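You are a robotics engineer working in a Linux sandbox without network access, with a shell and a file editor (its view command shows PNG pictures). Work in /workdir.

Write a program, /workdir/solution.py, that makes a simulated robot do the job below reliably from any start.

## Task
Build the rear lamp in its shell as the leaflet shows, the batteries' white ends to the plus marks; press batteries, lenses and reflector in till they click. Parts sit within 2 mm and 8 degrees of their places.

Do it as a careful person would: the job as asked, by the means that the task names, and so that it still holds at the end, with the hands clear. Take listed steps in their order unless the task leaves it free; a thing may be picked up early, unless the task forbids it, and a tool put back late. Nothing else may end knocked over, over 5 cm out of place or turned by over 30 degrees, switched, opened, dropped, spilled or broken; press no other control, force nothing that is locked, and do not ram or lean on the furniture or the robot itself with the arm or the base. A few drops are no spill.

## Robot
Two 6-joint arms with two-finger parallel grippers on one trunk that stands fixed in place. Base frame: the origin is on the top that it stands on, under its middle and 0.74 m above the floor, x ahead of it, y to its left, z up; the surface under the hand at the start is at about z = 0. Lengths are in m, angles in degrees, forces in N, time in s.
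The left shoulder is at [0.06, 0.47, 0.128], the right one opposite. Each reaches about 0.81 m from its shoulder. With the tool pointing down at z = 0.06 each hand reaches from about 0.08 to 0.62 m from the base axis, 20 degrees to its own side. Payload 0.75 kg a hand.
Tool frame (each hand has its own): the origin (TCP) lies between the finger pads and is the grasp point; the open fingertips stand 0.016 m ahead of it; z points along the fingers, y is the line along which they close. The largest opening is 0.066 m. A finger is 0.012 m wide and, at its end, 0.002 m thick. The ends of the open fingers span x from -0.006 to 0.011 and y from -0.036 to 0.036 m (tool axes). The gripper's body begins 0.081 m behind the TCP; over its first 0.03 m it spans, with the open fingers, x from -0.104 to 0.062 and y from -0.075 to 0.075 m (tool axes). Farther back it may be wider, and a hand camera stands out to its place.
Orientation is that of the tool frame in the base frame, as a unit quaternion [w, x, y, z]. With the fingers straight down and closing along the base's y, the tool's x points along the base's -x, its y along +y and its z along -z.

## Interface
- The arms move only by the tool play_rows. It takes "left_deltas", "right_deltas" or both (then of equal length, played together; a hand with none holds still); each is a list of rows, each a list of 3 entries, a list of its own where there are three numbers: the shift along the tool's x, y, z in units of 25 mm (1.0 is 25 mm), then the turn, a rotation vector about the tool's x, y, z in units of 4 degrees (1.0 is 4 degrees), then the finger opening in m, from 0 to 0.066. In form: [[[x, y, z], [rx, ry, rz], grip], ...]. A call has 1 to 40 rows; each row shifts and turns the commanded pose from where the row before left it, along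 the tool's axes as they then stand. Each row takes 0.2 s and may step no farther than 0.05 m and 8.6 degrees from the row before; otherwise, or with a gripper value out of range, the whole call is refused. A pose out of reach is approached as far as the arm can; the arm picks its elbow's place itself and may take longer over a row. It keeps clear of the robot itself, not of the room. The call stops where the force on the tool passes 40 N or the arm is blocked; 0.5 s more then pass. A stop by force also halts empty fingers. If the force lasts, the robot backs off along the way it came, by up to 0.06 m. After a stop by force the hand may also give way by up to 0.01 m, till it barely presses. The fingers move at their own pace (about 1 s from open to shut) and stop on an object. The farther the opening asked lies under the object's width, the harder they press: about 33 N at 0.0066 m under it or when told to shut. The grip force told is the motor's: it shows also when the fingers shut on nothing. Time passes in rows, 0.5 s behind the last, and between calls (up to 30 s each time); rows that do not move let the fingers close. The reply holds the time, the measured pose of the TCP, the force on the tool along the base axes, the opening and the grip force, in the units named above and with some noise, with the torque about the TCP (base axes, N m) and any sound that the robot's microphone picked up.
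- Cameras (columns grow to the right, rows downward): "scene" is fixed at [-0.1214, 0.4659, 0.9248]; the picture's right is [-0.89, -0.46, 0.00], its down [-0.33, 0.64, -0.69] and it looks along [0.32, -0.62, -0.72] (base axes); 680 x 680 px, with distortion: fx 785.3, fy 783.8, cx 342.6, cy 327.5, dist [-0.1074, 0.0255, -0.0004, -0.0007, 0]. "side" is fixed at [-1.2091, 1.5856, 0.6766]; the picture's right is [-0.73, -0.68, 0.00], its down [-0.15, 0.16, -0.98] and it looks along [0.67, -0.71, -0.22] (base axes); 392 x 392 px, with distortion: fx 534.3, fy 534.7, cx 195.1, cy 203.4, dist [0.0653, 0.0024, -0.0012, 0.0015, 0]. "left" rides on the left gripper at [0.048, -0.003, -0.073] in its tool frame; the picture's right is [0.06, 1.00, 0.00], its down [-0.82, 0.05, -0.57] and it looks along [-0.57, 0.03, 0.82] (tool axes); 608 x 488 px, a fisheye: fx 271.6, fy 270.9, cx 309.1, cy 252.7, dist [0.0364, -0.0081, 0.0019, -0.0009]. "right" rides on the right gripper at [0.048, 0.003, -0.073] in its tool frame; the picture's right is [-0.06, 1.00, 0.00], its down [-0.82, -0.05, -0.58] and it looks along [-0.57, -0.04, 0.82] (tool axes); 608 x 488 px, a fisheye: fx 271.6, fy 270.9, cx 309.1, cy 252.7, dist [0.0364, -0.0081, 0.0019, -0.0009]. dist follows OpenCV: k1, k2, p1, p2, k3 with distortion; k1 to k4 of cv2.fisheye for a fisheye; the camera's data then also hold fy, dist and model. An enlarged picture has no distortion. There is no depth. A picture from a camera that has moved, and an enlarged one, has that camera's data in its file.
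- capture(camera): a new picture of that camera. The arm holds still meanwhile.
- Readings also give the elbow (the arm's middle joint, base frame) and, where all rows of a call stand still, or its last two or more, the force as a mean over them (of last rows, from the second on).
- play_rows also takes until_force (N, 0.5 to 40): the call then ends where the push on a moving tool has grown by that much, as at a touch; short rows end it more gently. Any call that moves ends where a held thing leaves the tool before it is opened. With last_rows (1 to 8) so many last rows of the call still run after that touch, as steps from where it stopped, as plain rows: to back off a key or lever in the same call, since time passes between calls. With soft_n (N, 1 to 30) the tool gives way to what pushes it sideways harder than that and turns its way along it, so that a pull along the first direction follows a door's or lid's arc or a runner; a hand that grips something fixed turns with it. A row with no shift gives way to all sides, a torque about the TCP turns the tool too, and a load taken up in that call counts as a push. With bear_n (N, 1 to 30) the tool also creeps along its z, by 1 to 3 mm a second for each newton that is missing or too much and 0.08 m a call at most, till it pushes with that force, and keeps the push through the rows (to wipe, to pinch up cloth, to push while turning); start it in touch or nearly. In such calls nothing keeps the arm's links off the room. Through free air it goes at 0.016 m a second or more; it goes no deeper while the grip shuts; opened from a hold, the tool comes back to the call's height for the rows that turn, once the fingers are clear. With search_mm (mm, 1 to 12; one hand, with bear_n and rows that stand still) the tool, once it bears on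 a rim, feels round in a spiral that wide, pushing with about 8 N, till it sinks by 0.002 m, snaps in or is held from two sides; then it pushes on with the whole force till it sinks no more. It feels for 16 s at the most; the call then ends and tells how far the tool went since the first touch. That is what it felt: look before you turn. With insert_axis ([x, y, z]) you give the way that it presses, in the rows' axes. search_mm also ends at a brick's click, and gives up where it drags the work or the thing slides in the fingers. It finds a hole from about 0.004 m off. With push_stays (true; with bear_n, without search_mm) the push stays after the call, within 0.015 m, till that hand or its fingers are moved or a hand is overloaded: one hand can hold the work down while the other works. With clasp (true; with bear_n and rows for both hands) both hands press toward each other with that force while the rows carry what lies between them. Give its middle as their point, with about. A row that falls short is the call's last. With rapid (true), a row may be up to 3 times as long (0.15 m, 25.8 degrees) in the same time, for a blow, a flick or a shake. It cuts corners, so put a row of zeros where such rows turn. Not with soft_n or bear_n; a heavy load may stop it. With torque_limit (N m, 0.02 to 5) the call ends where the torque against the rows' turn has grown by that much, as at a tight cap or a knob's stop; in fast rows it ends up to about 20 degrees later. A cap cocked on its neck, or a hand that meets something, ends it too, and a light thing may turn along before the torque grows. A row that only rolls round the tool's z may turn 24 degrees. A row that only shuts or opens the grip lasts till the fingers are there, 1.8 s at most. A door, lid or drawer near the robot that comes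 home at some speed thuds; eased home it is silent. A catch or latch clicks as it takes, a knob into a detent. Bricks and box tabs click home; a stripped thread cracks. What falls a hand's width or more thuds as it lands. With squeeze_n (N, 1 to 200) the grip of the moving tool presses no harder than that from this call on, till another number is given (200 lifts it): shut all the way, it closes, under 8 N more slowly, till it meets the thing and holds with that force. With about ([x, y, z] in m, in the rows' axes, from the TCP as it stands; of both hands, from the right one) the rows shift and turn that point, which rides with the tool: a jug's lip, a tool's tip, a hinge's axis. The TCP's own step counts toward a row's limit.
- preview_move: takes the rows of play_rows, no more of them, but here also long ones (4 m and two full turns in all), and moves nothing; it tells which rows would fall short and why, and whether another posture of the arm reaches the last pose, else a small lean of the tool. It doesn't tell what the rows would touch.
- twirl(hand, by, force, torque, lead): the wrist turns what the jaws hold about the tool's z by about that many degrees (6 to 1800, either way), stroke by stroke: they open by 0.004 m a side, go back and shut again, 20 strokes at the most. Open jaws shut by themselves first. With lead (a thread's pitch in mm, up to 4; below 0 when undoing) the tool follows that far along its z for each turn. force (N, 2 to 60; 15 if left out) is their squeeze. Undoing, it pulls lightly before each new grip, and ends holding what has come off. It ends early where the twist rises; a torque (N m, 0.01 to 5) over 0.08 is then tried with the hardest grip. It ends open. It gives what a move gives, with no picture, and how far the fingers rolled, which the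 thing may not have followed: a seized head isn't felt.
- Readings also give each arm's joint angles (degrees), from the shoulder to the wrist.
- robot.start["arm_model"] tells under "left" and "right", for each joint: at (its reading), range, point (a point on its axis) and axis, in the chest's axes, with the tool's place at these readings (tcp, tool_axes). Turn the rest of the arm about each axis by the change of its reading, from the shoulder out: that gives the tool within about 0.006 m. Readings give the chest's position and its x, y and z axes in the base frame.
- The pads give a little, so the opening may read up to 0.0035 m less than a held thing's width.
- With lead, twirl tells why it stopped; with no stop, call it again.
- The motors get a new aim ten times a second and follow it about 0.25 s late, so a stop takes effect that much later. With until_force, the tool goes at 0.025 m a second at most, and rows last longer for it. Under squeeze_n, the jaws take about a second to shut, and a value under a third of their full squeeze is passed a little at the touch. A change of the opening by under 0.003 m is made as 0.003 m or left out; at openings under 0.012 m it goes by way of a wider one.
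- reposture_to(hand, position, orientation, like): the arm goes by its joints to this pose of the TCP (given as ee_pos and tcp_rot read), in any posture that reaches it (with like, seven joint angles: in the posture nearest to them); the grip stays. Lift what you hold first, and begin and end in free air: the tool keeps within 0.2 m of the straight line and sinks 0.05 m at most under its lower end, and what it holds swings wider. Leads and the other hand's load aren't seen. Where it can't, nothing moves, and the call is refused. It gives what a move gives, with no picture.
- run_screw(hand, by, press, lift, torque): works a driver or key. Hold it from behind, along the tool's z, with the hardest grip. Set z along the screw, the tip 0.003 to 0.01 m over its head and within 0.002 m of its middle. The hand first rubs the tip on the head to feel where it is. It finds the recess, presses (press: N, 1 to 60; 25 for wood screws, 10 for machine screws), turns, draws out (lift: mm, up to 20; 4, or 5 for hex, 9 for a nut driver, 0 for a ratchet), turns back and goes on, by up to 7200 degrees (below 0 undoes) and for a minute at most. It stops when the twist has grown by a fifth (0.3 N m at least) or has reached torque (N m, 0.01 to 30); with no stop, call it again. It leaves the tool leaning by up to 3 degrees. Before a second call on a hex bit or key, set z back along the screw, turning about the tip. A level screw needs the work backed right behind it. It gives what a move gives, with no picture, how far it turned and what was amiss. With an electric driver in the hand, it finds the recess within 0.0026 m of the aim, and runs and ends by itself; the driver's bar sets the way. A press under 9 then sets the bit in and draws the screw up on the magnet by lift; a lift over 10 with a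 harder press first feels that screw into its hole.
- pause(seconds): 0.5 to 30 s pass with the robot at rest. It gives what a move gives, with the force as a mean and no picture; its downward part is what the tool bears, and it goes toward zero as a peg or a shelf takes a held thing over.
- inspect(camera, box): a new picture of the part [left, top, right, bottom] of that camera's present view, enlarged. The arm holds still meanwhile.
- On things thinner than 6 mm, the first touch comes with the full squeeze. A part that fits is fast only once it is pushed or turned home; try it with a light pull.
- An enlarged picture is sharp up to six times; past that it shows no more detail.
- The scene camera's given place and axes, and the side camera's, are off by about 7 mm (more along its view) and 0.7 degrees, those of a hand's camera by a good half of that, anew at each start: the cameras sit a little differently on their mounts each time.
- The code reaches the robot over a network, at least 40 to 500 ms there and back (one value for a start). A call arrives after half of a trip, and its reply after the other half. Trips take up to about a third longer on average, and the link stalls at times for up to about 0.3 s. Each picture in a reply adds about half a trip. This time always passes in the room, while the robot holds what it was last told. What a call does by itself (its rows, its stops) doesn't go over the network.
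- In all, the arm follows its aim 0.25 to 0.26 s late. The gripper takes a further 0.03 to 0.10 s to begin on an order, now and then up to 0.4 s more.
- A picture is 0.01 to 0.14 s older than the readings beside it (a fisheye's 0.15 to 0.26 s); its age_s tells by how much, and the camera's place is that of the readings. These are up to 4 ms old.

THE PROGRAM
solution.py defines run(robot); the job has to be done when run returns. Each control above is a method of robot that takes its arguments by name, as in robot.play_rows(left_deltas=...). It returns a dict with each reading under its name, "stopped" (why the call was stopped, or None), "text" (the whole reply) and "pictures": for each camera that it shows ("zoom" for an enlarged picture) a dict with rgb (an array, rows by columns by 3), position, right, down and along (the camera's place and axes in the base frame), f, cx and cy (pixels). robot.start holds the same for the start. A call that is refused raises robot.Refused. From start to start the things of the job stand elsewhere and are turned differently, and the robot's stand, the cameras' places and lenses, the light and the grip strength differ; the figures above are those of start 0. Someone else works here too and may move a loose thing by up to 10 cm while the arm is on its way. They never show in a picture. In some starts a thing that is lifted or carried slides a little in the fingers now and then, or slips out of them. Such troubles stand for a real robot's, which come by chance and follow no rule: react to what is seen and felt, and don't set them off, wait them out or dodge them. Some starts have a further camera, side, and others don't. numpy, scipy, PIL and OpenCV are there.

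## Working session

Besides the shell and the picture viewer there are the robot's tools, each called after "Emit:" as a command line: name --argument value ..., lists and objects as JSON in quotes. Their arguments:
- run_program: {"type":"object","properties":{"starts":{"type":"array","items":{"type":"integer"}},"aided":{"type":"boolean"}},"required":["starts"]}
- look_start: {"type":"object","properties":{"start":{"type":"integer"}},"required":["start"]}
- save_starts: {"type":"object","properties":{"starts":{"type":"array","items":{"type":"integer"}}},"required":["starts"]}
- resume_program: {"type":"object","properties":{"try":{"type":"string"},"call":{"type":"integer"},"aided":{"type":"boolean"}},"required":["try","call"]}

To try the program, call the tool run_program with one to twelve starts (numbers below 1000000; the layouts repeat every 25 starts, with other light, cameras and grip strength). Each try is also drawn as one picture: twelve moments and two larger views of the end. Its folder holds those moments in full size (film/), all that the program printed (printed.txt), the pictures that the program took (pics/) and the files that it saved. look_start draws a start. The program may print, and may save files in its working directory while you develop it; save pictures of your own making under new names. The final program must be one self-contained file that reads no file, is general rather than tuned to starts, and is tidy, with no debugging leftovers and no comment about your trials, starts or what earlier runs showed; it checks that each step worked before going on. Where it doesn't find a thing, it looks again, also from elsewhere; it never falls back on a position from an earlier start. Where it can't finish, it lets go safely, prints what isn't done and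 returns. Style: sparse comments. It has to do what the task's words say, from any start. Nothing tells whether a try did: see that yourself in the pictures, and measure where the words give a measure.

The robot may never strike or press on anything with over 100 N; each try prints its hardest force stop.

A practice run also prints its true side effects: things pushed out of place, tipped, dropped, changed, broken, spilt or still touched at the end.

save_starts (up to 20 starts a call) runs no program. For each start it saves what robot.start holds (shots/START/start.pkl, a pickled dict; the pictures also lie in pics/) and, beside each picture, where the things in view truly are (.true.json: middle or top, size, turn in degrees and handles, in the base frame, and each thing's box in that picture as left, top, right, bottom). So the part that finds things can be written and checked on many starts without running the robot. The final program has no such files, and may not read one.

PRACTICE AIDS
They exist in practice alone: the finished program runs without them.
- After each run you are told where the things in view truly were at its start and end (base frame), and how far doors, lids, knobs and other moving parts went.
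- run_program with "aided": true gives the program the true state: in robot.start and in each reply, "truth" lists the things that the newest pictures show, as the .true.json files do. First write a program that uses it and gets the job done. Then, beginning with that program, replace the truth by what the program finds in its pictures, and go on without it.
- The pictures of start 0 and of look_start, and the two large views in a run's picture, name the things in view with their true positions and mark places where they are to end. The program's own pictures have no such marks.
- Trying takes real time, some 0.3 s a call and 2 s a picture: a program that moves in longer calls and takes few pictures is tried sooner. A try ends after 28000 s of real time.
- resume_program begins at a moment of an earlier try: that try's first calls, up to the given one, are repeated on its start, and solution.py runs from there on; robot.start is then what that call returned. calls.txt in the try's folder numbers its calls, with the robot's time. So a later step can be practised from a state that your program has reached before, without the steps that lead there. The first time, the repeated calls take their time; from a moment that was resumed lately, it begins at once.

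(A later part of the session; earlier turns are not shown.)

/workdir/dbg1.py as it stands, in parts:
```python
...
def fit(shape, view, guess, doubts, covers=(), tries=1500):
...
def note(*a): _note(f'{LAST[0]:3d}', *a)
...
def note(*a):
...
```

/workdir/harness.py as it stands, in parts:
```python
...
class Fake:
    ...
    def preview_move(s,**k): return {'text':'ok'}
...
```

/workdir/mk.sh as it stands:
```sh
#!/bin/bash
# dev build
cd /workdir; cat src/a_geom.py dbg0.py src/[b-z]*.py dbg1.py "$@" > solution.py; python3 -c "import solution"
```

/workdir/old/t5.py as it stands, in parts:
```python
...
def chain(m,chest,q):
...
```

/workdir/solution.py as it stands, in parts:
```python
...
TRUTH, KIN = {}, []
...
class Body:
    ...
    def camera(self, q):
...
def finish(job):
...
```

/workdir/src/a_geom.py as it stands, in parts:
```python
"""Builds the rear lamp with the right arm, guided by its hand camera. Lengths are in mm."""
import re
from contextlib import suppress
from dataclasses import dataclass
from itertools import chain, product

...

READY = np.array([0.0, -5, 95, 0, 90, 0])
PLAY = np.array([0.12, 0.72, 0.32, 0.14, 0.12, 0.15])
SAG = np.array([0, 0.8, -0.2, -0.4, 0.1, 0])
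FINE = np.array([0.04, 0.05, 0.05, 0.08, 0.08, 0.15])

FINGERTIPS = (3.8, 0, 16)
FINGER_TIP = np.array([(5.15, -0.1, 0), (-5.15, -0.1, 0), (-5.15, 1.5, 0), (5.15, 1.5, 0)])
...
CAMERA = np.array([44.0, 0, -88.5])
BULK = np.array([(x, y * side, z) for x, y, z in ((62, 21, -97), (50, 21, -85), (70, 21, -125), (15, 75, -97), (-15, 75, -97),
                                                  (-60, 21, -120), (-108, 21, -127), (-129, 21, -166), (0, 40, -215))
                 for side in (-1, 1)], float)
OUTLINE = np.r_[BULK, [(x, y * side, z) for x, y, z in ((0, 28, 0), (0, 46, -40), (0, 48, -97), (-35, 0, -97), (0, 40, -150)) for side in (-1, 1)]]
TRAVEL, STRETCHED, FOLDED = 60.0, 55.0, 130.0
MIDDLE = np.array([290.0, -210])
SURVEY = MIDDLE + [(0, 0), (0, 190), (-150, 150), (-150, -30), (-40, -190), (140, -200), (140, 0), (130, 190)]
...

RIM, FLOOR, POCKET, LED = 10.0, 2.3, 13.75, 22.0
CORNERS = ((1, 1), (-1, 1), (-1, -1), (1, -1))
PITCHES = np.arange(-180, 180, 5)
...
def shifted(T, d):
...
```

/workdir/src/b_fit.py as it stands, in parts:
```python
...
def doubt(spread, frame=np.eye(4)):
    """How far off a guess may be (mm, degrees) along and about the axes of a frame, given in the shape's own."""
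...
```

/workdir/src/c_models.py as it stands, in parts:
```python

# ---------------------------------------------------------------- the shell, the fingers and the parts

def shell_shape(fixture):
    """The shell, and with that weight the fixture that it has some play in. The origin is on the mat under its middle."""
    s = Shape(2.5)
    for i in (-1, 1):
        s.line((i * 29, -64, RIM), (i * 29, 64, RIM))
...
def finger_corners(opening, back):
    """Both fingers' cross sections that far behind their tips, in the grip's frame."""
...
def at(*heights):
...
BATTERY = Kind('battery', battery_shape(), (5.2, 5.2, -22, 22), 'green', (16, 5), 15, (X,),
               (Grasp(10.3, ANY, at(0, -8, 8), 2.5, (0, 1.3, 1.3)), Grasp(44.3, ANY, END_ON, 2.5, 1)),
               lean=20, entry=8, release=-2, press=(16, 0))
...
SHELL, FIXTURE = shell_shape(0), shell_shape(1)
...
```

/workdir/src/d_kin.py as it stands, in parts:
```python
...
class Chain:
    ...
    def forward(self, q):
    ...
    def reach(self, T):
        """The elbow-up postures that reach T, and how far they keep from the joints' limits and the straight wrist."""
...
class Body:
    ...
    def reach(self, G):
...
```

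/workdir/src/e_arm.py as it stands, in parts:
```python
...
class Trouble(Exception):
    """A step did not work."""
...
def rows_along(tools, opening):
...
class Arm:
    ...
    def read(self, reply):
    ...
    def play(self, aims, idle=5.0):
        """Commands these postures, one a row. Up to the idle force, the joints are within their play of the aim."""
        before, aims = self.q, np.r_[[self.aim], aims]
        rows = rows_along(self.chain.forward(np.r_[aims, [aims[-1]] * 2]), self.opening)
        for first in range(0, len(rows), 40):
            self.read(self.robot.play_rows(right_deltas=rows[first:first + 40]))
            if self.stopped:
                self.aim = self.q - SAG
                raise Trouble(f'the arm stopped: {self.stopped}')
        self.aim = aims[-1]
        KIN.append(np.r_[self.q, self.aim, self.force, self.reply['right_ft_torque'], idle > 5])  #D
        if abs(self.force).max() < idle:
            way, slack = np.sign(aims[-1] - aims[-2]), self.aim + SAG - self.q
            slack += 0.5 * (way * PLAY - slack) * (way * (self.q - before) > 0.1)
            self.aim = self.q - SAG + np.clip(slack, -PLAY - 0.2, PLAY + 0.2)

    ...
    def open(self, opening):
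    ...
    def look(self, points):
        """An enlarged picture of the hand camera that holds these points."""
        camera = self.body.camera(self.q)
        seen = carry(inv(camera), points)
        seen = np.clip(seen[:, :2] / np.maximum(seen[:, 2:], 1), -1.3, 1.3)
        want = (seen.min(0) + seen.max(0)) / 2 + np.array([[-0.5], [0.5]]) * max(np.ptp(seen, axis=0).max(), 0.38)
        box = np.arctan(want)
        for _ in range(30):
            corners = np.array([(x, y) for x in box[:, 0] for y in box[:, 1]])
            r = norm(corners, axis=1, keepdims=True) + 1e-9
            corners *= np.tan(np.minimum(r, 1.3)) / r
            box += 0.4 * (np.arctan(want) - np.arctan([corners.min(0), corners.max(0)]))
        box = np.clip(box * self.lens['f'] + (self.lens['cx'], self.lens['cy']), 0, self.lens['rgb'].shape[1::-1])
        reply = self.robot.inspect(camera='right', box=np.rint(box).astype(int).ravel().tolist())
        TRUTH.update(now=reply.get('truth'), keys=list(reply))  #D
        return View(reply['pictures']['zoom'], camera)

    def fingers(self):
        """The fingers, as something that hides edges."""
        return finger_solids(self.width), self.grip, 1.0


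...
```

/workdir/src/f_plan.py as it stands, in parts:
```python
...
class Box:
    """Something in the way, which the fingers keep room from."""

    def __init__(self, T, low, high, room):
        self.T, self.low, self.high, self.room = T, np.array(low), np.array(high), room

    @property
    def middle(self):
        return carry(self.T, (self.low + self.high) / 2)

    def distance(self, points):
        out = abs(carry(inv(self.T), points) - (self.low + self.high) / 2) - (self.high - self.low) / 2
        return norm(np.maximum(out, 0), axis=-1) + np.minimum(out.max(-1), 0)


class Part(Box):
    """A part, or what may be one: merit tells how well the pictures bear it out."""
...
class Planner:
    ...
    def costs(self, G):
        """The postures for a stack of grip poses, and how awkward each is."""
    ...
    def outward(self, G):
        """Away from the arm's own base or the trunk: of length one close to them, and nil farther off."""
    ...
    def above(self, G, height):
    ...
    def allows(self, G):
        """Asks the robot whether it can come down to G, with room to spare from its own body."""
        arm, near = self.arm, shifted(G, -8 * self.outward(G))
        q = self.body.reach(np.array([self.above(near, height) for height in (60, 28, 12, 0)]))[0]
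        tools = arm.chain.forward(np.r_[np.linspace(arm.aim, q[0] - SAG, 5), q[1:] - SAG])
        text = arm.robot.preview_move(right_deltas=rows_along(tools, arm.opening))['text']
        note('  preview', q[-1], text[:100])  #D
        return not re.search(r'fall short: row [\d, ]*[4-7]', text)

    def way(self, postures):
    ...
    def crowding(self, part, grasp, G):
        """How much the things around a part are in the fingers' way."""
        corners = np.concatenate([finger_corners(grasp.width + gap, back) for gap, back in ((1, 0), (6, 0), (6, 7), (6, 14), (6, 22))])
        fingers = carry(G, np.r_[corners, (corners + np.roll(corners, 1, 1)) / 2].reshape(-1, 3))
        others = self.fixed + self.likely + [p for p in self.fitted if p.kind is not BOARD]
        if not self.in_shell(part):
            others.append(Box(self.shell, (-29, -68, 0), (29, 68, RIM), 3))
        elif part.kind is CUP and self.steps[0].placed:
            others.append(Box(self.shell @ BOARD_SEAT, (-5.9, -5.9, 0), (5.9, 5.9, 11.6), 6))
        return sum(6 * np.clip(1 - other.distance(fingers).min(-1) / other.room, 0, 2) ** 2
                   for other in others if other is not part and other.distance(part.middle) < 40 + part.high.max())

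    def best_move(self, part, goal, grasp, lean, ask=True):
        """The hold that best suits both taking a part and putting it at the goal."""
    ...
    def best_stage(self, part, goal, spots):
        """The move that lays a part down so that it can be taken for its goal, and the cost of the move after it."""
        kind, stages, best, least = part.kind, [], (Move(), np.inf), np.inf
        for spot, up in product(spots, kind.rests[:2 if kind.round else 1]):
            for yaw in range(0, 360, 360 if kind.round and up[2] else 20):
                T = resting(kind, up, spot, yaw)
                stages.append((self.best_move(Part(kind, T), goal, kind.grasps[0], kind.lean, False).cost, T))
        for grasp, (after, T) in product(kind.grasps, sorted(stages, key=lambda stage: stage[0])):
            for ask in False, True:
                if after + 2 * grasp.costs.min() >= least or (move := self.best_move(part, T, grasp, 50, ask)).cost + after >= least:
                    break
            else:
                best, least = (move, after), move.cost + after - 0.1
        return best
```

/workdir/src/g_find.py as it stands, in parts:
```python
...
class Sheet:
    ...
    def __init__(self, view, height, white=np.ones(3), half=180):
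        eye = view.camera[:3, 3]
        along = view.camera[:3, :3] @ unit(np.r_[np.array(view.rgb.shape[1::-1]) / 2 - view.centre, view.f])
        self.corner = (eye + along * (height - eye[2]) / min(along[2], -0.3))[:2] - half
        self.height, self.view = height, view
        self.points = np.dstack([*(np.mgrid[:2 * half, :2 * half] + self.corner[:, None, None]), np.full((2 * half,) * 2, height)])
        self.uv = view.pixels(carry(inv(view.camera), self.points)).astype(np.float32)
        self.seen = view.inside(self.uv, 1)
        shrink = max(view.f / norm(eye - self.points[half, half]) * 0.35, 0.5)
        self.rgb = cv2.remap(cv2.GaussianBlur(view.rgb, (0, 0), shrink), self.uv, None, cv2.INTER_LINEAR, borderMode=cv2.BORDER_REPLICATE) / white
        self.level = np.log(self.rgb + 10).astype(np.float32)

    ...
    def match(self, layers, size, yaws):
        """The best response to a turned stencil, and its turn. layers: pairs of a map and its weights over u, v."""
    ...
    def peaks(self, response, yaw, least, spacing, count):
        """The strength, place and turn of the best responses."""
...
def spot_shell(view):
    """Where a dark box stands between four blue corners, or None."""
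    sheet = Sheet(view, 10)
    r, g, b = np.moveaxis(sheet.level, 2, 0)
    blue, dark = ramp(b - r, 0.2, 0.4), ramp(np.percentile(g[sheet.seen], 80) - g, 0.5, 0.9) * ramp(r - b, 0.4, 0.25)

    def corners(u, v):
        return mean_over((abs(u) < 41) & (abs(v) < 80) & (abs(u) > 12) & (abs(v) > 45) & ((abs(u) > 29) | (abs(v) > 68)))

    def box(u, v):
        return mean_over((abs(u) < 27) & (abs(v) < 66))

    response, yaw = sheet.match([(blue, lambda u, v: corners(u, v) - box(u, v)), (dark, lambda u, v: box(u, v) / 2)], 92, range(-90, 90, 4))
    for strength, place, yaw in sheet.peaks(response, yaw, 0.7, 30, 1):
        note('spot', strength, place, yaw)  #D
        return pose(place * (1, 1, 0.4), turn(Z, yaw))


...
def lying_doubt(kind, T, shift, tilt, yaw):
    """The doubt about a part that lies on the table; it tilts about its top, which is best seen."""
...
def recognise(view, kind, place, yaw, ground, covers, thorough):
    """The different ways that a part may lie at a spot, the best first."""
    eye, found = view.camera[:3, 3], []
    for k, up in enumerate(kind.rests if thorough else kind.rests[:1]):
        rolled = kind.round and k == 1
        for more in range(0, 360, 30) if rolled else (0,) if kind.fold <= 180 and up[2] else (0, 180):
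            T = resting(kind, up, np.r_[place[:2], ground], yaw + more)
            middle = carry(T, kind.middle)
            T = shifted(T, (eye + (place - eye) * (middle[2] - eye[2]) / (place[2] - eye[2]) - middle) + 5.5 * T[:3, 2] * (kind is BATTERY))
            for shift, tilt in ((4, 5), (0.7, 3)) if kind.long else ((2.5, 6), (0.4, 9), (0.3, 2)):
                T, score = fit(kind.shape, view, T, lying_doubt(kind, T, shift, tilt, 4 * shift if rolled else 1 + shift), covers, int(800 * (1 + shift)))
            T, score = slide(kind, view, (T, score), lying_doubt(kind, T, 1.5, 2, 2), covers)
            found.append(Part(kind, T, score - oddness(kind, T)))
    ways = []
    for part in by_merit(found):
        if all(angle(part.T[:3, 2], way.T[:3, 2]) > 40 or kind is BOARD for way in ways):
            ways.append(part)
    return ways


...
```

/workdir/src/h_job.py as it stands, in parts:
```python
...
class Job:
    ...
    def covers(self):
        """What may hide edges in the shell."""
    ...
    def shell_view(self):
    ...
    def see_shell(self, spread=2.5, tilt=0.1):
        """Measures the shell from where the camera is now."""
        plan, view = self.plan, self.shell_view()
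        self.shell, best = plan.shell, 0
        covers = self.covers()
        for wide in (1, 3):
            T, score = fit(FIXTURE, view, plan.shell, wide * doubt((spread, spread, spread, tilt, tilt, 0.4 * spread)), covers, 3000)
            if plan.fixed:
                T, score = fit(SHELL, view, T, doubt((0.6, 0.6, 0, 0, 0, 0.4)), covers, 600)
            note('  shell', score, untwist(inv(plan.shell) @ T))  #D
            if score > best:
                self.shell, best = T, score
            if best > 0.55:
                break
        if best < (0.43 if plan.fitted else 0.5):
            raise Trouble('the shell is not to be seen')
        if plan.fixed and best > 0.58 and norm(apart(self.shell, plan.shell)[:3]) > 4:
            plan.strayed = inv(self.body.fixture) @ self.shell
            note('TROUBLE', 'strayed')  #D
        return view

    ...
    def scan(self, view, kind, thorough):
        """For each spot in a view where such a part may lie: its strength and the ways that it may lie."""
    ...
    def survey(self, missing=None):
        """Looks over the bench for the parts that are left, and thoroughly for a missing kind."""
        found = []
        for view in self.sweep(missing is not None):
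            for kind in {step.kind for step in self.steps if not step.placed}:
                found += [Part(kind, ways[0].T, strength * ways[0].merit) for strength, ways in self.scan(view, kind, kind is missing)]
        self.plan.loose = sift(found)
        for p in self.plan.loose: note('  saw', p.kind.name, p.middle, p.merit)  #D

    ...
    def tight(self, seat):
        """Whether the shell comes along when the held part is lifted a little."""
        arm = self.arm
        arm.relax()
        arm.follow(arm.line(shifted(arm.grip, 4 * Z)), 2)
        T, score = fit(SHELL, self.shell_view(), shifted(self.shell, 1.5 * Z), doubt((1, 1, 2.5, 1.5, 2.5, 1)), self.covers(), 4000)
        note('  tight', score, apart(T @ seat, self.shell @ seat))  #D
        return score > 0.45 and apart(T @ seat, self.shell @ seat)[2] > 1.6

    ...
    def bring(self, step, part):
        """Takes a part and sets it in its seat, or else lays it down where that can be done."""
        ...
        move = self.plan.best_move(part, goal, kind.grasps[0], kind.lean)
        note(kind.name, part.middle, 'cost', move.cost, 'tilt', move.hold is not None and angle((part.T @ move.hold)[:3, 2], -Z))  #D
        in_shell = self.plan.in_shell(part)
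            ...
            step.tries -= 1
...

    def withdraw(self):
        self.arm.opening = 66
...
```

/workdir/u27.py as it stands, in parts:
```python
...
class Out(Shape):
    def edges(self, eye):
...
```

```bash
cd /workdir; awk '$1>=93 && $1<=96' runs/034_start25/log.txt | grep -v "SLID" | cut -c1-170 | tail -32; echo; awk '$1>=118 && $1<=130' runs/034_start25/log.txt | grep -v "SLID" | cut -c1-150 | uniq | head -70
```

```text
 94   held 0.56 [ 0.48 -0.03 -0.28  0.25 -0.26 -0.03]
 94   held 0.56 [ 0.48 -0.03 -0.28  0.26 -0.25 -0.04]
 94     low 25.25 [-0.46 -0.    0.41 -0.35 -0.09] [1.3 0.  2.5]
 94     low 21.59 [-0.62 -0.78 -0.13  0.27 -0.19] [-5.1 -5.2 -0.6]
 94     low 20.49 [-0.05 -0.68 -0.15  0.27 -0.21] [ 0.3 -0.4  2.6]
 94     low 18.07 [-0.1  -0.49  0.1   0.   -0.2 ] [2.1 0.9 3.2]
 94     low 15.84 [-0.1  -0.37  0.1  -0.01 -0.07] [-0.3 -0.1  2.9]
 94     low 13.86 [-0.01 -0.26  0.16 -0.07 -0.07] [0.8 0.4 2.9]
 94     low 12.15 [ 0.01 -0.23  0.15 -0.04 -0.01] [1.6 1.4 3.7]
 94     low 9.12 [-0.02 -0.25 -0.4  -0.22  0.5 ] [-0.1 -1.2  1.5]
 94     low 9.12 [-0.02 -0.25 -0.4  -0.22  0.5 ] [-0.1 -1.2  1.5]
 94     low 7.75 [ 0.29  0.26 -0.06 -0.13 -0.03] [1.5 1.2 4.4]
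 94     low 4.74 [-0.16  0.06 -0.09  0.    0.  ] [-0.6  0.8  3.3]
 94     low 2.51 [-0.04  0.39  0.15  0.18 -0.14] [ 0.8 -0.1  3.6]
 94     low 1.54 [ 0.15  0.56 -0.12 -0.03  0.18] [-1.  -0.8  6.7]
 94     low 1.34 [ 0.15  0.67 -0.09 -0.05  0.06] [0.4 0.8 9.8]
 95   held 0.59 [ 0.01 -0.35  0.04  0.26 -0.13 -0.33]
 95   held 0.59 [ 0.01 -0.34  0.05  0.25 -0.13 -0.33]
 95   held 0.54 [-0.04 -0.2   0.18  0.08 -0.44 -0.23]
 95   engaged [0.84 0.18 0.22] [0.45 0.64 1.3 ]
 95     low 1.34 [0. 0. 0. 0. 0.] [0.4 0.8 9.8]
 95     low 1.25 [-0.02  0.03  0.1  -0.04 -0.04] [ 0.  -1.  15.3]
 95     low 1.15 [-0.01  0.04  0.15 -0.09 -0.04] [-1.5 -2.4 18.8]
 95     low 1.05 [ 0.01  0.07  0.24 -0.19 -0.04] [-3.7 -2.9 22.3]
 95     low 1.02 [ 0.06  0.09  0.43 -0.03 -0.05] [-13.  -12.   22.6]
 95     low 1.00 [ 0.04  0.16  0.33  0.09 -0.04] [-15.5 -15.1  24.1]
 95     low 1.03 [ 0.01 -0.2  -0.07  0.01 -0.05] [-18.2 -16.   27.5]
 95    REPLY ['heard: snap', 'stopped in row 6 (right hand): the force on the tool passed its limit at 44 N (the readings are from after the stop); the commanded pose is 
 95 TROUBLE the arm stopped: stopped in row 6 (right hand): the force on the tool passed its limit at 44 N (the readings are from after the stop); the commanded pose is n
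 96   shell 0.62 [ 0.46  0.31 -0.03 -0.06  0.1  -0.  ]
 96   fitted 0.66 [-0.6  -0.05  0.78 -0.03  0.72 -0.03] lamp lens
 96   fitted 0.66 [-0.73 -0.04  0.84 -0.1   1.   -0.06] lamp lens

118   held 0.76 [ 0.18 -0.05 -0.23  0.09  0.2  -0.05]
118   held 0.76 [ 0.19 -0.05 -0.27  0.09  0.21 -0.06]
118   held 0.76 [ 0.2  -0.05 -0.27  0.09  0.21 -0.06]
118     low 35.85 [ 1.59  1.65  0.85 -0.49  0.49] [ 1.9 -0.3  4.2]
118     low 36.02 [ 1.12  0.57  0.54 -0.5  -0.03] [ 6.7 -0.1 -3.7]
118     low 33.55 [ 0.81 -0.03 -0.14 -0.27  0.09] [-4.6 -1.1  0.6]
118     low 32.69 [ 1.46  0.3  -0.08 -0.46 -0.01] [ 1.1 -0.5  3.3]
118     low 30.34 [ 1.54  0.04  0.08 -0.04 -0.33] [1.3 1.2 1.3]
118     low 27.49 [ 0.45 -0.26 -0.05  0.3  -0.18] [-1.2 -0.7  2. ]
118     low 26.38 [ 1.    0.79  0.29 -0.19  0.02] [ 0.6 -0.5  2.1]
118     low 24.06 [-0.08  0.39  0.15 -0.09  0.28] [1.2 0.3 3. ]
119   shell 0.67 [ 0.65  0.67 -0.26  0.06 -0.   -0.12]
120   held 0.77 [ 0.02  0.01 -0.12 -0.18 -0.13 -0.01]
120   held 0.77 [ 0.03  0.01 -0.13 -0.19 -0.13 -0.01]
120     low 24.82 [-0.1   0.06 -0.1  -0.19  0.09] [1.2 0.3 3. ]
120     low 23.10 [-0.83  0.04 -0.12 -0.11  0.22] [0.7 0.2 4.2]
120     low 20.65 [ 0.35 -0.67 -0.04 -0.06  0.01] [ 0.1 -1.7  2.6]
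120     low 18.96 [ 0.83  0.32 -0.04 -0.15 -0.05] [ 1.2 -0.3  3.1]
120     low 16.96 [ 0.31  0.28  0.02 -0.09  0.08] [1.4 0.3 3.7]
120     low 14.79 [-0.45 -0.25 -0.06 -0.02  0.06] [ 0.2 -1.2  2.7]
120     low 12.47 [-0.39 -0.45 -0.13  0.29 -0.05] [-0.5 -1.5  3.1]
120     low 10.78 [ 0.68 -0.17 -0.01 -0.1  -0.08] [1.2 0.3 2.8]
120     low 8.82 [ 0.64  0.06  0.07 -0.09 -0.05] [ 0.  -2.2  5.5]
120     low 8.55 [ 0.6  -0.01  0.15 -0.31  0.09] [-2.9 -4.3 11.5]
120     low 8.55 [ 0.59  0.09  0.19 -0.2   0.06] [-6.9 -4.   9.6]
120     low 8.91 [ 0.72  0.15 -0.04 -0.25  0.07] [ 2.  -0.2 -5. ]
120     low 9.18 [ 1.71  1.33  0.34 -0.73  0.24] [-1.3 -2.3  8. ]
120     low 10.74 [ 1.74  0.72  0.23 -0.41 -0.28] [ 5.6  0.9 -3.2]
120     low 8.34 [ 0.43 -0.27 -0.03 -0.22 -0.  ] [ 1.  -0.7  3.7]
120     low 7.93 [ 0.31 -0.33  0.   -0.18  0.02] [-5.9 -5.5 13.2]
121   tight 0.58 [-0.05 -0.23  0.83 -0.14  0.1   0.4 ]
122   shell 0.67 [ 0.58  0.65 -0.04 -0.05  0.04 -0.1 ]
123   held 0.79 [ 0.03 -0.   -0.06 -0.09 -0.07  0.01]
123   held 0.79 [ 0.03 -0.   -0.07 -0.09 -0.07  0.  ]
123     low 30.67 [ 0.38  0.08 -0.1  -0.69 -0.18] [-0.4  0.5 -4.4]
123     low 27.72 [ 0.03  0.28 -0.12  0.34 -0.22] [-4.9 -0.9  2. ]
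123     low 26.14 [-0.31  0.35  0.12  0.49 -0.24] [0.2 0.  3.1]
123     low 22.74 [ 0.28 -0.47 -0.08 -0.03 -0.1 ] [0.7 0.1 0.9]
124   shell 0.68 [ 0.75  0.67 -0.12  0.04 -0.03 -0.09]
125   held 0.79 [-0.02  0.02  0.04 -0.04  0.07 -0.02]
125   held 0.79 [-0.02  0.02  0.03 -0.04  0.07 -0.02]
125     low 22.87 [ 0.14 -0.45 -0.1   0.   -0.13] [0.7 0.1 0.9]
125     low 21.80 [-0.09  0.01  0.1  -0.02 -0.01] [ 0.9 -0.2  2.7]
125     low 19.75 [-0.74  0.33  0.12 -0.05 -0.03] [ 1.6 -1.4  3. ]
125     low 15.43 [-2.06  0.12  0.    0.24  0.29] [-1.7 -0.2  3. ]
125     low 12.56 [-0.44  0.28  0.04  0.17  0.09] [ 1.3 -0.6  1.4]
125     low 11.25 [-0.9   0.19  0.06  0.13  0.3 ] [-1.3  0.5  2.1]
125     low 9.31 [ 1.16 -0.2  -0.19 -0.32 -0.08] [ 0.7 -0.6  4.5]
125     low 20.73 [ 2.56 -0.87 -0.06 -0.81 -0.3 ] [-0.5  1.1 -6.2]
125     low 17.75 [-0.22  0.33  0.17  0.09  0.19] [-4.3 -0.7  0.3]
125     low 16.39 [-0.18  0.72  0.23  0.1   0.31] [-1.1 -0.8  3.4]
125     low 14.39 [ 0.79  0.45 -0.14 -0.1  -0.04] [ 1.8 -0.9  2.3]
125     low 12.75 [ 0.1   0.21  0.04 -0.31 -0.22] [1.3 0.3 3.2]
125     low 9.74 [-0.62  0.09 -0.05  0.02 -0.01] [-3.5  0.1  2.9]
125     low 7.95 [ 0.22 -0.32 -0.11  0.13  0.07] [-8.3 -6.2  9.8]
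125     low 7.87 [ 0.18 -0.28  0.04  0.02  0.14] [-7.  -5.2 11.7]
125     low 8.00 [ 0.15 -0.26  0.12 -0.09 -0.03] [ 4.5 -1.9 -1.4]
125     low 7.75 [ 0.15 -0.29  0.37 -0.3  -0.04] [-6.5 -7.4 13.5]
125     low 8.18 [ 0.32  0.05 -0.04 -0.37 -0.08] [-2.1 -1.7 -1.6]
125     low 8.12 [ 0.38  0.05  0.13 -0.29 -0.07] [-9.9 -4.7 11.8]
126   shell 0.68 [ 0.48  0.54 -0.01 -0.05  0.05 -0.14]
127   held 0.79 [-0.02 -0.01 -0.   -0.06 -0.22  0.04]
127     low 30.27 [ 0.79 -0.39 -0.15 -0.15 -0.36] [ 0.   0.7 -5.4]
127     low 27.79 [ 1.65  0.13  0.01 -0.02  0.05] [-3.1  0.4  1.6]
127     low 25.88 [ 2.38 -0.16 -0.08  0.12 -0.23] [ 0.  -0.7  3. ]
127     low 24.28 [ 0.6  -0.13  0.   -0.08  0.02] [1.7 0.2 2.9]
128   shell 0.68 [ 0.71  0.76 -0.07  0.01 -0.03 -0.1 ]
129   held 0.79 [ 0.02  0.02 -0.05 -0.04  0.06 -0.01]
129   held 0.79 [ 0.02  0.01 -0.05 -0.04  0.06 -0.01]
129     low 24.45 [ 0.97 -0.37  0.01 -0.04 -0.04] [1.7 0.2 2.9]
```

```bash
cd /workdir; cp -r src old/src_c9; python3 - <<'E'
p='src/e_arm.py'; s=open(p).read()
s=s.replace('''    @property
    def grip(self):
        return self.body.grip(self.q)
''','''    @property
    def grip(self):
        return self.body.grip(self.q)

    def call(self, control, **arguments):
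        try:
            return control(**arguments)
        except self.robot.Refused as refusal:
            raise Trouble(f'the robot refused: {refusal}') from refusal
''')
s=s.replace('''            self.read(self.robot.play_rows(right_deltas=rows[first:first + 40]))
            if self.stopped:
                self.aim = self.q - SAG
                raise Trouble(f'the arm stopped: {self.stopped}')
        self.aim = aims[-1]
''','''            self.read(self.call(self.robot.play_rows, right_deltas=rows[first:first + 40]))
            self.aim = self.q - SAG if self.stopped else aims[:first + 41][-1]
            if self.stopped:
                raise Trouble(f'the arm stopped: {self.stopped}')
''')
s=s.replace('''        reply = self.robot.inspect(camera='right', box=np.rint(box).astype(int).ravel().tolist())
''','''        reply = self.call(self.robot.inspect, camera='right', box=np.rint(box).astype(int).ravel().tolist())
''')
s=s.replace('''    def fingers(self):
        """The fingers, as something that hides edges."""''','''    def preview(self, postures):
        """The numbers of those postures, from 1, that the robot would fall short of."""
        rows = rows_along(self.chain.forward(np.r_[[self.aim], postures - SAG]), self.opening)
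        text = self.call(self.robot.preview_move, right_deltas=rows)['text']
        note('  preview', postures[-1], text[:100])  #D
        return {int(row) for listed in re.findall(r'fall short: row ([\\d, ]+)', text) for row in re.findall(r'\\d+', listed)}

    def fingers(self):
        """The fingers, as something that hides edges."""''')
open(p,'w').write(s)
p='src/f_plan.py'; s=open(p).read()
s=s.replace('''        arm, near = self.arm, shifted(G, -8 * self.outward(G))
        q = self.body.reach(np.array([self.above(near, height) for height in (60, 28, 12, 0)]))[0]
        tools = arm.chain.forward(np.r_[np.linspace(arm.aim, q[0] - SAG, 5), q[1:] - SAG])
        text = arm.robot.preview_move(right_deltas=rows_along(tools, arm.opening))['text']
        note('  preview', q[-1], text[:100])  #D
        return not re.search(r'fall short: row [\\d, ]*[4-7]', text)
''','''        near = shifted(G, -8 * self.outward(G))
        down = self.body.reach(np.array([self.above(near, height) for height in (60, 28, 12, 0)]))[0]
        over = np.linspace(self.arm.q, down[0], 5)[1:-1]
        return max(self.arm.preview(np.r_[over, down]), default=0) <= len(over)
''')
open(p,'w').write(s)
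E
grep -h "fall short" runs/0[23]*/log.txt | cut -d']' -f2 | cut -c1-100 | sed 's/[0-9.]\+ \(m\|deg\)/N \1/g' | sort | uniq -c | sort -rn | head -12
```

```text
     46  right hand would fall short: row 5, 6 (row 5: the arm would meet the robot's body; short by N m
     28  right hand would fall short: row 4, 5, 6, 7 (row 4: the arm would meet the robot's body; short by 0
     26  right hand would fall short: row 6 (row 6: the arm would meet the robot's body; short by N m an
     26  right hand would fall short: row 5, 6, 7 (row 5: the arm would meet the robot's body; short by 0.02
     22  right hand would fall short: row 5, 6, 7 (row 5: the arm would meet the robot's body; short by 0.03
     21  right hand would fall short: row 5, 6, 7 (row 5: the arm would meet the robot's body; short by 0.04
     21  right hand would fall short: row 5, 6, 7 (row 5: the arm would meet the robot's body; short by 0.00
     13  right hand would fall short: row 6 (row 6: the arm would meet the robot's body; short by N m and
     12  right hand would fall short: row 5, 6, 7 (row 5: the arm would meet the robot's body; short by 0.01
      6  right hand would fall short: row 3, 4, 5, 6, 7 (row 3: the arm would meet the robot's body; short b
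      3  right hand would fall short: row 6, 7 (row 6: the arm would meet the robot's body; short by N m
      1  right hand would fall short: row 5, 6 (row 5: the arm would meet the robot's body; short by N m 
```

```bash
cd /workdir; python3 - <<'E'
p='src/a_geom.py'; s=open(p).read()
s=s.replace('''"""Builds the rear lamp with the right arm, guided by its hand camera. Lengths are in mm."""''','''"""Builds the rear lamp with the right arm, guided by its hand camera.

Edge models of the shell and the parts are fitted to enlarged pictures. Views of the shell calibrate the arm; then each
part is found, measured in the fingers, set in, and checked by sight and by its click. Lengths are in mm, angles in degrees.
"""''')
s=s.replace('''READY = np.array([0.0, -5, 95, 0, 90, 0])
PLAY = np.array([0.12, 0.72, 0.32, 0.14, 0.12, 0.15])
SAG = np.array([0, 0.8, -0.2, -0.4, 0.1, 0])
FINE = np.array([0.04, 0.05, 0.05, 0.08, 0.08, 0.15])

FINGERTIPS''','''# For each joint: a middling angle, the lag from friction, the droop, and the least step worth making.
READY = np.array([0.0, -5, 95, 0, 90, 0])
PLAY = np.array([0.12, 0.72, 0.32, 0.14, 0.12, 0.15])
SAG = np.array([0, 0.8, -0.2, -0.4, 0.1, 0])
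FINE = np.array([0.04, 0.05, 0.05, 0.08, 0.08, 0.15])
STRETCHED, FOLDED = 55.0, 130.0

# The hand's shape, measured from the point between its fingertips.
FINGERTIPS''')
s=s.replace('''TRAVEL, STRETCHED, FOLDED = 60.0, 55.0, 130.0
MIDDLE''','''
# The height to travel at, and the places on the bench to look at.
TRAVEL = 60.0
MIDDLE''')
s=s.replace('''RIM, FLOOR, POCKET, LED = 10.0, 2.3, 13.75, 22.0
CORNERS''','''CORNERS''')
open(p,'w').write(s)
p='src/c_models.py'; s=open(p).read()
s=s.replace('''# ---------------------------------------------------------------- the shell, the fingers and the parts

''','''# ---------------------------------------------------------------- the shell, the fingers and the parts

RIM, FLOOR, POCKET, LED = 10.0, 2.3, 13.75, 22.0


''')
open(p,'w').write(s)
E
cat > final.sh <<'E'
#!/bin/bash
cd /workdir; cat src/*.py | grep -v '  #D$' > solution.py
python3 -c "import solution" && grep -n "note(\|TRUTH\|KIN\b\|\.reply\|finish(\|#D" solution.py
python3 - <<'P'
import ast,re,collections
s=open('solution.py').read(); t=ast.parse(s)
words=collections.Counter(re.findall(r'[A-Za-z_]\w*',s))
names={n.name for n in ast.walk(t) if isinstance(n,(ast.FunctionDef,ast.ClassDef))}|{n.id for n in ast.walk(t) if isinstance(n,ast.Name)}|{n.attr for n in ast.walk(t) if isinstance(n,ast.Attribute) and isinstance(n.ctx,ast.Store)}|{a.asname or a.name for n in ast.walk(t) if isinstance(n,(ast.Import,ast.ImportFrom)) for a in n.names}
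import builtins
print('once:',[n for n in names if words[n]==1 and not hasattr(builtins,n)])
for f in ast.walk(t):
    if isinstance(f,ast.FunctionDef):
        st={n.id for n in ast.walk(f) if isinstance(n,ast.Name) and isinstance(n.ctx,ast.Store)}|{a.arg for a in f.args.args}
        ld={n.id for n in ast.walk(f) if isinstance(n,ast.Name) and isinstance(n.ctx,ast.Load)}
        if st-ld-{'_','self'}: print('unused',f.name,st-ld-{'_','self'})
print('lines',s.count('\n'),'longest',max(map(len,s.split('\n'))),'over130',sum(len(l)>130 for l in s.split('\n')))
P
E
chmod +x final.sh; ./final.sh; awk 'length>130{print FILENAME":"FNR": "length}' src/*.py; python3 -m pyflakes solution.py 2>&1 | head -3
```

```text
once: ['__post_init__', 'run']
unused spot_shell {'strength'}
lines 1698 longest 154 over130 11
src/a_geom.py:36: 147
src/e_arm.py:47: 156
src/f_plan.py:164: 135
src/f_plan.py:198: 133
src/g_find.py:13: 131
src/g_find.py:17: 146
src/g_find.py:60: 140
src/g_find.py:181: 140
src/g_find.py:183: 154
src/h_job.py:61: 133
src/h_job.py:119: 135
src/h_job.py:312: 132
src/h_job.py:400: 133
python3.13: No module named pyflakes
```

```bash
cd /workdir; python3 - <<'E'
def sub(p,pairs):
    s=open(p).read()
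    for a,b in pairs:
        assert s.count(a)==1,(p,a)
        s=s.replace(a,b)
    open(p,'w').write(s)
sub('src/a_geom.py',[('''BULK = np.array([(x, y * side, z) for x, y, z in ((62, 21, -97), (50, 21, -85), (70, 21, -125), (15, 75, -97), (-15, 75, -97),
                                                  (-60, 21, -120), (-108, 21, -127), (-129, 21, -166), (0, 40, -215))
                 for side in (-1, 1)], float)
OUTLINE = np.r_[BULK, [(x, y * side, z) for x, y, z in ((0, 28, 0), (0, 46, -40), (0, 48, -97), (-35, 0, -97), (0, 40, -150)) for side in (-1, 1)]]
''','''BULK = np.array([(x, y * side, z) for side in (-1, 1) for x, y, z in (
    (62, 21, -97), (50, 21, -85), (70, 21, -125), (15, 75, -97), (-15, 75, -97),
    (-60, 21, -120), (-108, 21, -127), (-129, 21, -166), (0, 40, -215))], float)
OUTLINE = np.r_[BULK, [(x, y * side, z) for side in (-1, 1) for x, y, z in (
    (0, 28, 0), (0, 46, -40), (0, 48, -97), (-35, 0, -97), (0, 40, -150))]]
''')])
sub('src/f_plan.py',[('''        corners = np.concatenate([finger_corners(grasp.width + gap, back) for gap, back in ((1, 0), (6, 0), (6, 7), (6, 14), (6, 22))])
''','''        corners = np.concatenate([finger_corners(grasp.width + gap, back)
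                                  for gap, back in ((1, 0), (6, 0), (6, 7), (6, 14), (6, 22))])
'''),('''            for ask in False, True:
                if after + 2 * grasp.costs.min() >= least or (move := self.best_move(part, T, grasp, 50, ask)).cost + after >= least:
                    break
            else:
                best, least = (move, after), move.cost + after - 0.1
''','''            if after + 2 * grasp.costs.min() < least and after + self.best_move(part, T, grasp, 50, False).cost < least:
                move = self.best_move(part, T, grasp, 50)
                if after + move.cost < least:
                    best, least = (move, after), after + move.cost - 0.1
''')])
sub('src/g_find.py',[('''        self.points = np.dstack([*(np.mgrid[:2 * half, :2 * half] + self.corner[:, None, None]), np.full((2 * half,) * 2, height)])
''','''        self.points = np.dstack(np.mgrid[:2 * half, :2 * half, :1][..., 0]) + np.r_[corner, height]
'''),('''        self.corner = (eye''','''        corner = (eye'''),
('''        self.rgb = cv2.remap(cv2.GaussianBlur(view.rgb, (0, 0), shrink), self.uv, None, cv2.INTER_LINEAR, borderMode=cv2.BORDER_REPLICATE) / white
''','''        smooth = cv2.GaussianBlur(view.rgb, (0, 0), shrink)
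        self.rgb = cv2.remap(smooth, self.uv, None, cv2.INTER_LINEAR, borderMode=cv2.BORDER_REPLICATE) / white
'''),('''    response, yaw = sheet.match([(blue, lambda u, v: corners(u, v) - box(u, v)), (dark, lambda u, v: box(u, v) / 2)], 92, range(-90, 90, 4))
    for strength, place, yaw in sheet.peaks(response, yaw, 0.7, 30, 1):
        note('spot', strength, place, yaw)  #D
''','''    layers = [(blue, lambda u, v: corners(u, v) - box(u, v)), (dark, lambda u, v: box(u, v) / 2)]
    for _, place, yaw in sheet.peaks(*sheet.match(layers, 92, range(-90, 90, 4)), 0.7, 30, 1):
        note('spot', _, place, yaw)  #D
'''),('''            T = shifted(T, (eye + (place - eye) * (middle[2] - eye[2]) / (place[2] - eye[2]) - middle) + 5.5 * T[:3, 2] * (kind is BATTERY))
''','''            patch = eye + (place - eye) * (middle[2] - eye[2]) / (place[2] - eye[2])
            T = shifted(T, patch - middle + 5.5 * T[:3, 2] * (kind is BATTERY))
'''),('''                T, score = fit(kind.shape, view, T, lying_doubt(kind, T, shift, tilt, 4 * shift if rolled else 1 + shift), covers, int(800 * (1 + shift)))
''','''                doubts = lying_doubt(kind, T, shift, tilt, 4 * shift if rolled else 1 + shift)
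                T, score = fit(kind.shape, view, T, doubts, covers, int(800 * (1 + shift)))
''')])
sub('src/h_job.py',[('''        for wide in (1, 3):
            T, score = fit(FIXTURE, view, plan.shell, wide * doubt((spread, spread, spread, tilt, tilt, 0.4 * spread)), covers, 3000)
''','''        for wide in (1, 3):
            T, score = fit(FIXTURE, view, plan.shell, wide * doubts, covers, 3000)
'''),('''        covers = self.covers()
        for wide''','''        covers, doubts = self.covers(), doubt((spread, spread, spread, tilt, tilt, 0.4 * spread))
        for wide'''),
('''                found += [Part(kind, ways[0].T, strength * ways[0].merit) for strength, ways in self.scan(view, kind, kind is missing)]
''','''                for strength, ways in self.scan(view, kind, kind is missing):
                    found.append(Part(kind, ways[0].T, strength * ways[0].merit))
'''),('''        T, score = fit(SHELL, self.shell_view(), shifted(self.shell, 1.5 * Z), doubt((1, 1, 2.5, 1.5, 2.5, 1)), self.covers(), 4000)
''','''        doubts = doubt((1, 1, 2.5, 1.5, 2.5, 1))
        T, score = fit(SHELL, self.shell_view(), shifted(self.shell, 1.5 * Z), doubts, self.covers(), 4000)
'''),('''        note(kind.name, part.middle, 'cost' ''','''        note(kind.name, part.middle, 'cost' ''') if False else ('    def withdraw','    def withdraw')])
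E
./final.sh; awk 'length>130 && !/#D$/{print FILENAME":"FNR": "length}' src/*.py; grep -n "\.corner\b" src/*.py; python3 - <<'E'
import numpy as np
half=3;corner=np.array([10.5,20.5]);height=7
a=np.dstack([*(np.mgrid[:2*half,:2*half]+corner[:,None,None]),np.full((2*half,)*2,height)])
b=np.dstack(np.mgrid[:2*half,:2*half,:1][...,0])+np.r_[corner,height]
print(np.array_equal(a,b))
E
./mk.sh
```

```text
once: ['run', '__post_init__']
lines 1704 longest 130 over130 0
True
```

Emit:
run_program --starts '[35,36,37,38]' --aided true

```text
start 35: the program ran to its end; ended at 1028 s after 609 calls; force stops 0; side effects: none; picture: runs/035_start35/film.png
truly, at the start (base frame, m): circuit board middle [0.12, -0.191, 0.006], turned 111.0 degrees; mirror cup middle [0.271, -0.29, 0.009], turned 74.0 degrees; mirror cup middle [0.395, 0.027, 0.005], turned -149.0 degrees; lamp button middle [0.083, -0.117, 0.006], turned -107.0 degrees; battery middle [0.235, -0.329, 0.009], turned -91.0 degrees; side lens middle [0.431, -0.218, 0.007], turned 21.0 degrees; battery middle [0.262, -0.355, 0.014], turned -90.0 degrees; side lens middle [0.429, -0.069, 0.007], turned -76.0 degrees; lamp lens middle [0.26, -0.208, 0.015], turned -77.0 degrees; reflector middle [0.371, -0.384, 0.015], turned -51.0 degrees; new jockey wheel middle [0.238, 0.355, 0.015], turned -90.0 degrees; cage plate middle [0.44, 0.222, 0.014], turned -90.0 degrees; new jockey wheel middle [0.238, 0.27, 0.015], turned -90.0 degrees; leaflet middle [0.629, 0.25, 0.133], turned -90.0 degrees; lamp shell middle [0.33, -0.21, 0.012], turned -90.0 degrees; thumb nut middle [0.277, 0.188, 0.013], turned -90.0 degrees
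truly, at the end (base frame, m): circuit board middle [0.344, -0.209, 0.018], turned -90.0 degrees; mirror cup middle [0.344, -0.231, 0.019], turned -150.0 degrees; lamp button middle [0.344, -0.209, 0.027], turned -32.0 degrees; side lens middle [0.331, -0.271, 0.018], turned -90.0 degrees; side lens middle [0.331, -0.148, 0.018], turned 90.0 degrees; lamp lens middle [0.344, -0.209, 0.018], turned 90.0 degrees; reflector middle [0.317, -0.209, 0.018], turned 90.0 degrees; lamp shell middle [0.331, -0.209, 0.012], turned -90.0 degrees; new jockey wheel middle [0.238, 0.355, 0.015], turned -90.0 degrees; leaflet middle [0.598, -0.296, 0.133], turned -93.0 degrees; cage plate middle [0.44, 0.222, 0.014], turned -90.0 degrees; new jockey wheel middle [0.238, 0.27, 0.015], turned -90.0 degrees; scrap tray middle [0.295, 0.082, 0.011], turned -90.0 degrees; worn jockey wheel middle [0.47, 0.053, 0.003], turned -90.0 degrees; leaflet middle [0.629, 0.25, 0.133], turned -90.0 degrees; thumb nut middle [0.277, 0.188, 0.013], turned -90.0 degrees
The rear lamp is built.

start 36: the program ran to its end; ended at 973 s after 588 calls; force stops 0; side effects: none; picture: runs/035_start36/film.png
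truly, at the start (base frame, m): circuit board middle [0.101, -0.308, 0.006], turned 118.0 degrees; mirror cup middle [0.409, -0.039, 0.009], turned -9.0 degrees; mirror cup middle [0.314, -0.104, 0.009], turned 57.0 degrees; lamp button middle [0.242, -0.235, 0.01], turned 99.0 degrees; battery middle [0.314, -0.333, 0.009], turned -89.0 degrees; side lens middle [0.397, -0.276, 0.007], turned 21.0 degrees; battery middle [0.281, -0.367, 0.009], turned -100.0 degrees; side lens middle [0.37, -0.07, 0.007], turned 14.0 degrees; lamp lens middle [0.118, -0.086, 0.011], turned 152.0 degrees; reflector middle [0.334, -0.448, 0.014], turned -88.0 degrees; new jockey wheel middle [0.238, 0.355, 0.015], turned -90.0 degrees; cage plate middle [0.44, 0.222, 0.014], turned -90.0 degrees; new jockey wheel middle [0.238, 0.27, 0.015], turned -90.0 degrees; leaflet middle [0.629, 0.25, 0.133], turned -90.0 degrees; lamp shell middle [0.33, -0.21, 0.012], turned -90.0 degrees; thumb nut middle [0.277, 0.188, 0.013], turned -90.0 degrees
truly, at the end (base frame, m): circuit board middle [0.344, -0.21, 0.018], turned -90.0 degrees; mirror cup middle [0.344, -0.188, 0.019], turned 126.0 degrees; lamp button middle [0.344, -0.209, 0.027], turned 11.0 degrees; side lens middle [0.33, -0.271, 0.018], turned -90.0 degrees; side lens middle [0.33, -0.148, 0.018], turned 90.0 degrees; lamp lens middle [0.344, -0.21, 0.018], turned -90.0 degrees; reflector middle [0.317, -0.21, 0.018], turned 90.0 degrees; lamp shell middle [0.33, -0.21, 0.012], turned -90.0 degrees; new jockey wheel middle [0.238, 0.355, 0.015], turned -90.0 degrees; leaflet middle [0.595, -0.203, 0.133], turned -91.0 degrees; cage plate middle [0.44, 0.222, 0.014], turned -90.0 degrees; new jockey wheel middle [0.238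, 0.27, 0.015], turned -90.0 degrees; scrap tray middle [0.295, 0.082, 0.011], turned -90.0 degrees; worn jockey wheel middle [0.47, 0.053, 0.003], turned -90.0 degrees; leaflet middle [0.629, 0.25, 0.133], turned -90.0 degrees; thumb nut middle [0.277, 0.188, 0.013], turned -90.0 degrees
The rear lamp is built.

start 37: the program ran to its end; ended at 946 s after 521 calls; force stops 0; side effects: none; picture: runs/035_start37/film.png
truly, at the start (base frame, m): circuit board middle [0.125, -0.085, 0.006], turned -61.0 degrees; mirror cup middle [0.359, -0.06, 0.009], turned -65.0 degrees; mirror cup middle [0.244, -0.188, 0.009], turned 83.0 degrees; lamp button middle [0.354, -0.134, 0.01], turned 161.0 degrees; battery middle [0.232, -0.297, 0.009], turned -59.0 degrees; side lens middle [0.416, -0.401, 0.007], turned 71.0 degrees; battery middle [0.222, -0.364, 0.009], turned -98.0 degrees; side lens middle [0.415, -0.201, 0.007], turned 97.0 degrees; lamp lens middle [0.115, -0.29, 0.011], turned 152.0 degrees; reflector middle [0.431, -0.054, 0.015], turned 128.0 degrees; lamp shell middle [0.33, -0.26, 0.012], turned -90.0 degrees; new jockey wheel middle [0.238, 0.305, 0.015], turned -90.0 degrees; leaflet middle [0.62, -0.267, 0.133], turned -88.0 degrees; sixteen-tooth cog middle [0.168, 0.66, 0.021], turned -90.0 degrees; new jockey wheel middle [0.238, 0.22, 0.015], turned -90.0 degrees; cage plate middle [0.44, 0.172, 0.014], turned -90.0 degrees
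truly, at the end (base frame, m): circuit board middle [0.345, -0.26, 0.018], turned -90.0 degrees; mirror cup middle [0.345, -0.238, 0.019], turned 177.0 degrees; mirror cup middle [0.345, -0.282, 0.019], turned 160.0 degrees; lamp button middle [0.345, -0.26, 0.027], turned 72.0 degrees; battery middle [0.317, -0.235, 0.016], turned -90.0 degrees; side lens middle [0.33, -0.198, 0.018], turned 90.0 degrees; battery middle [0.317, -0.284, 0.016], turned -90.0 degrees; side lens middle [0.33, -0.321, 0.018], turned -90.0 degrees; lamp lens middle [0.344, -0.26, 0.018], turned -90.0 degrees; reflector middle [0.317, -0.26, 0.018], turned 90.0 degrees; lamp shell middle [0.33, -0.26, 0.012], turned -90.0 degrees; leaflet middle [0.62, -0.267, 0.133], turned -88.0 degrees; scrap tray middle [0.295, 0.032, 0.011], turned -90.0 degrees; new jockey wheel middle [0.238, 0.305, 0.015], turned -90.0 degrees; worn jockey wheel middle [0.47, 0.003, 0.003], turned -90.0 degrees; sixteen-tooth cog middle [0.168, 0.66, 0.021], turned -90.0 degrees
The rear lamp is built.

start 38: the program ran to its end; ended at 1071 s after 554 calls; force stops 0; side effects: none; picture: runs/035_start38/film.png
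truly, at the start (base frame, m): circuit board middle [0.165, -0.224, 0.008], turned 62.0 degrees; mirror cup middle [0.334, -0.497, 0.005], turned -72.0 degrees; mirror cup middle [0.314, -0.372, 0.009], turned 91.0 degrees; lamp button middle [0.259, -0.156, 0.01], turned -134.0 degrees; battery middle [0.233, -0.337, 0.009], turned -93.0 degrees; side lens middle [0.456, -0.227, 0.007], turned -30.0 degrees; battery middle [0.25, -0.276, 0.009], turned -100.0 degrees; side lens middle [0.164, -0.121, 0.003], turned -91.0 degrees; lamp lens middle [0.353, -0.039, 0.015], turned 96.0 degrees; reflector middle [0.429, -0.331, 0.015], turned -103.0 degrees; new jockey wheel middle [0.238, 0.355, 0.015], turned -90.0 degrees; lamp shell middle [0.33, -0.21, 0.012], turned -90.0 degrees; leaflet middle [0.603, -0.245, 0.133], turned -93.0 degrees; cage plate middle [0.44, 0.222, 0.014], turned -90.0 degrees; new jockey wheel middle [0.238, 0.27, 0.015], turned -90.0 degrees; leaflet middle [0.629, 0.25, 0.133], turned -90.0 degrees
truly, at the end (base frame, m): circuit board middle [0.344, -0.21, 0.018], turned -90.0 degrees; lamp button middle [0.344, -0.21, 0.027], turned -119.0 degrees; battery middle [0.317, -0.185, 0.017], turned -91.0 degrees; side lens middle [0.33, -0.271, 0.018], turned -90.0 degrees; battery middle [0.317, -0.234, 0.016], turned -90.0 degrees; side lens middle [0.33, -0.148, 0.018], turned 90.0 degrees; lamp lens middle [0.344, -0.21, 0.018], turned 90.0 degrees; reflector middle [0.317, -0.21, 0.018], turned -90.0 degrees; lamp shell middle [0.33, -0.21, 0.012], turned -90.0 degrees; leaflet middle [0.603, -0.245, 0.133], turned -93.0 degrees; scrap tray middle [0.295, 0.082, 0.011], turned -90.0 degrees; worn jockey wheel middle [0.47,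 0.053, 0.003], turned -90.0 degrees; new jockey wheel middle [0.238, 0.355, 0.015], turned -90.0 degrees; cage plate middle [0.44, 0.222, 0.014], turned -90.0 degrees; new jockey wheel middle [0.238, 0.27, 0.015], turned -90.0 degrees; leaflet middle [0.629, 0.25, 0.133], turned -90.0 degrees
The rear lamp is built.
```

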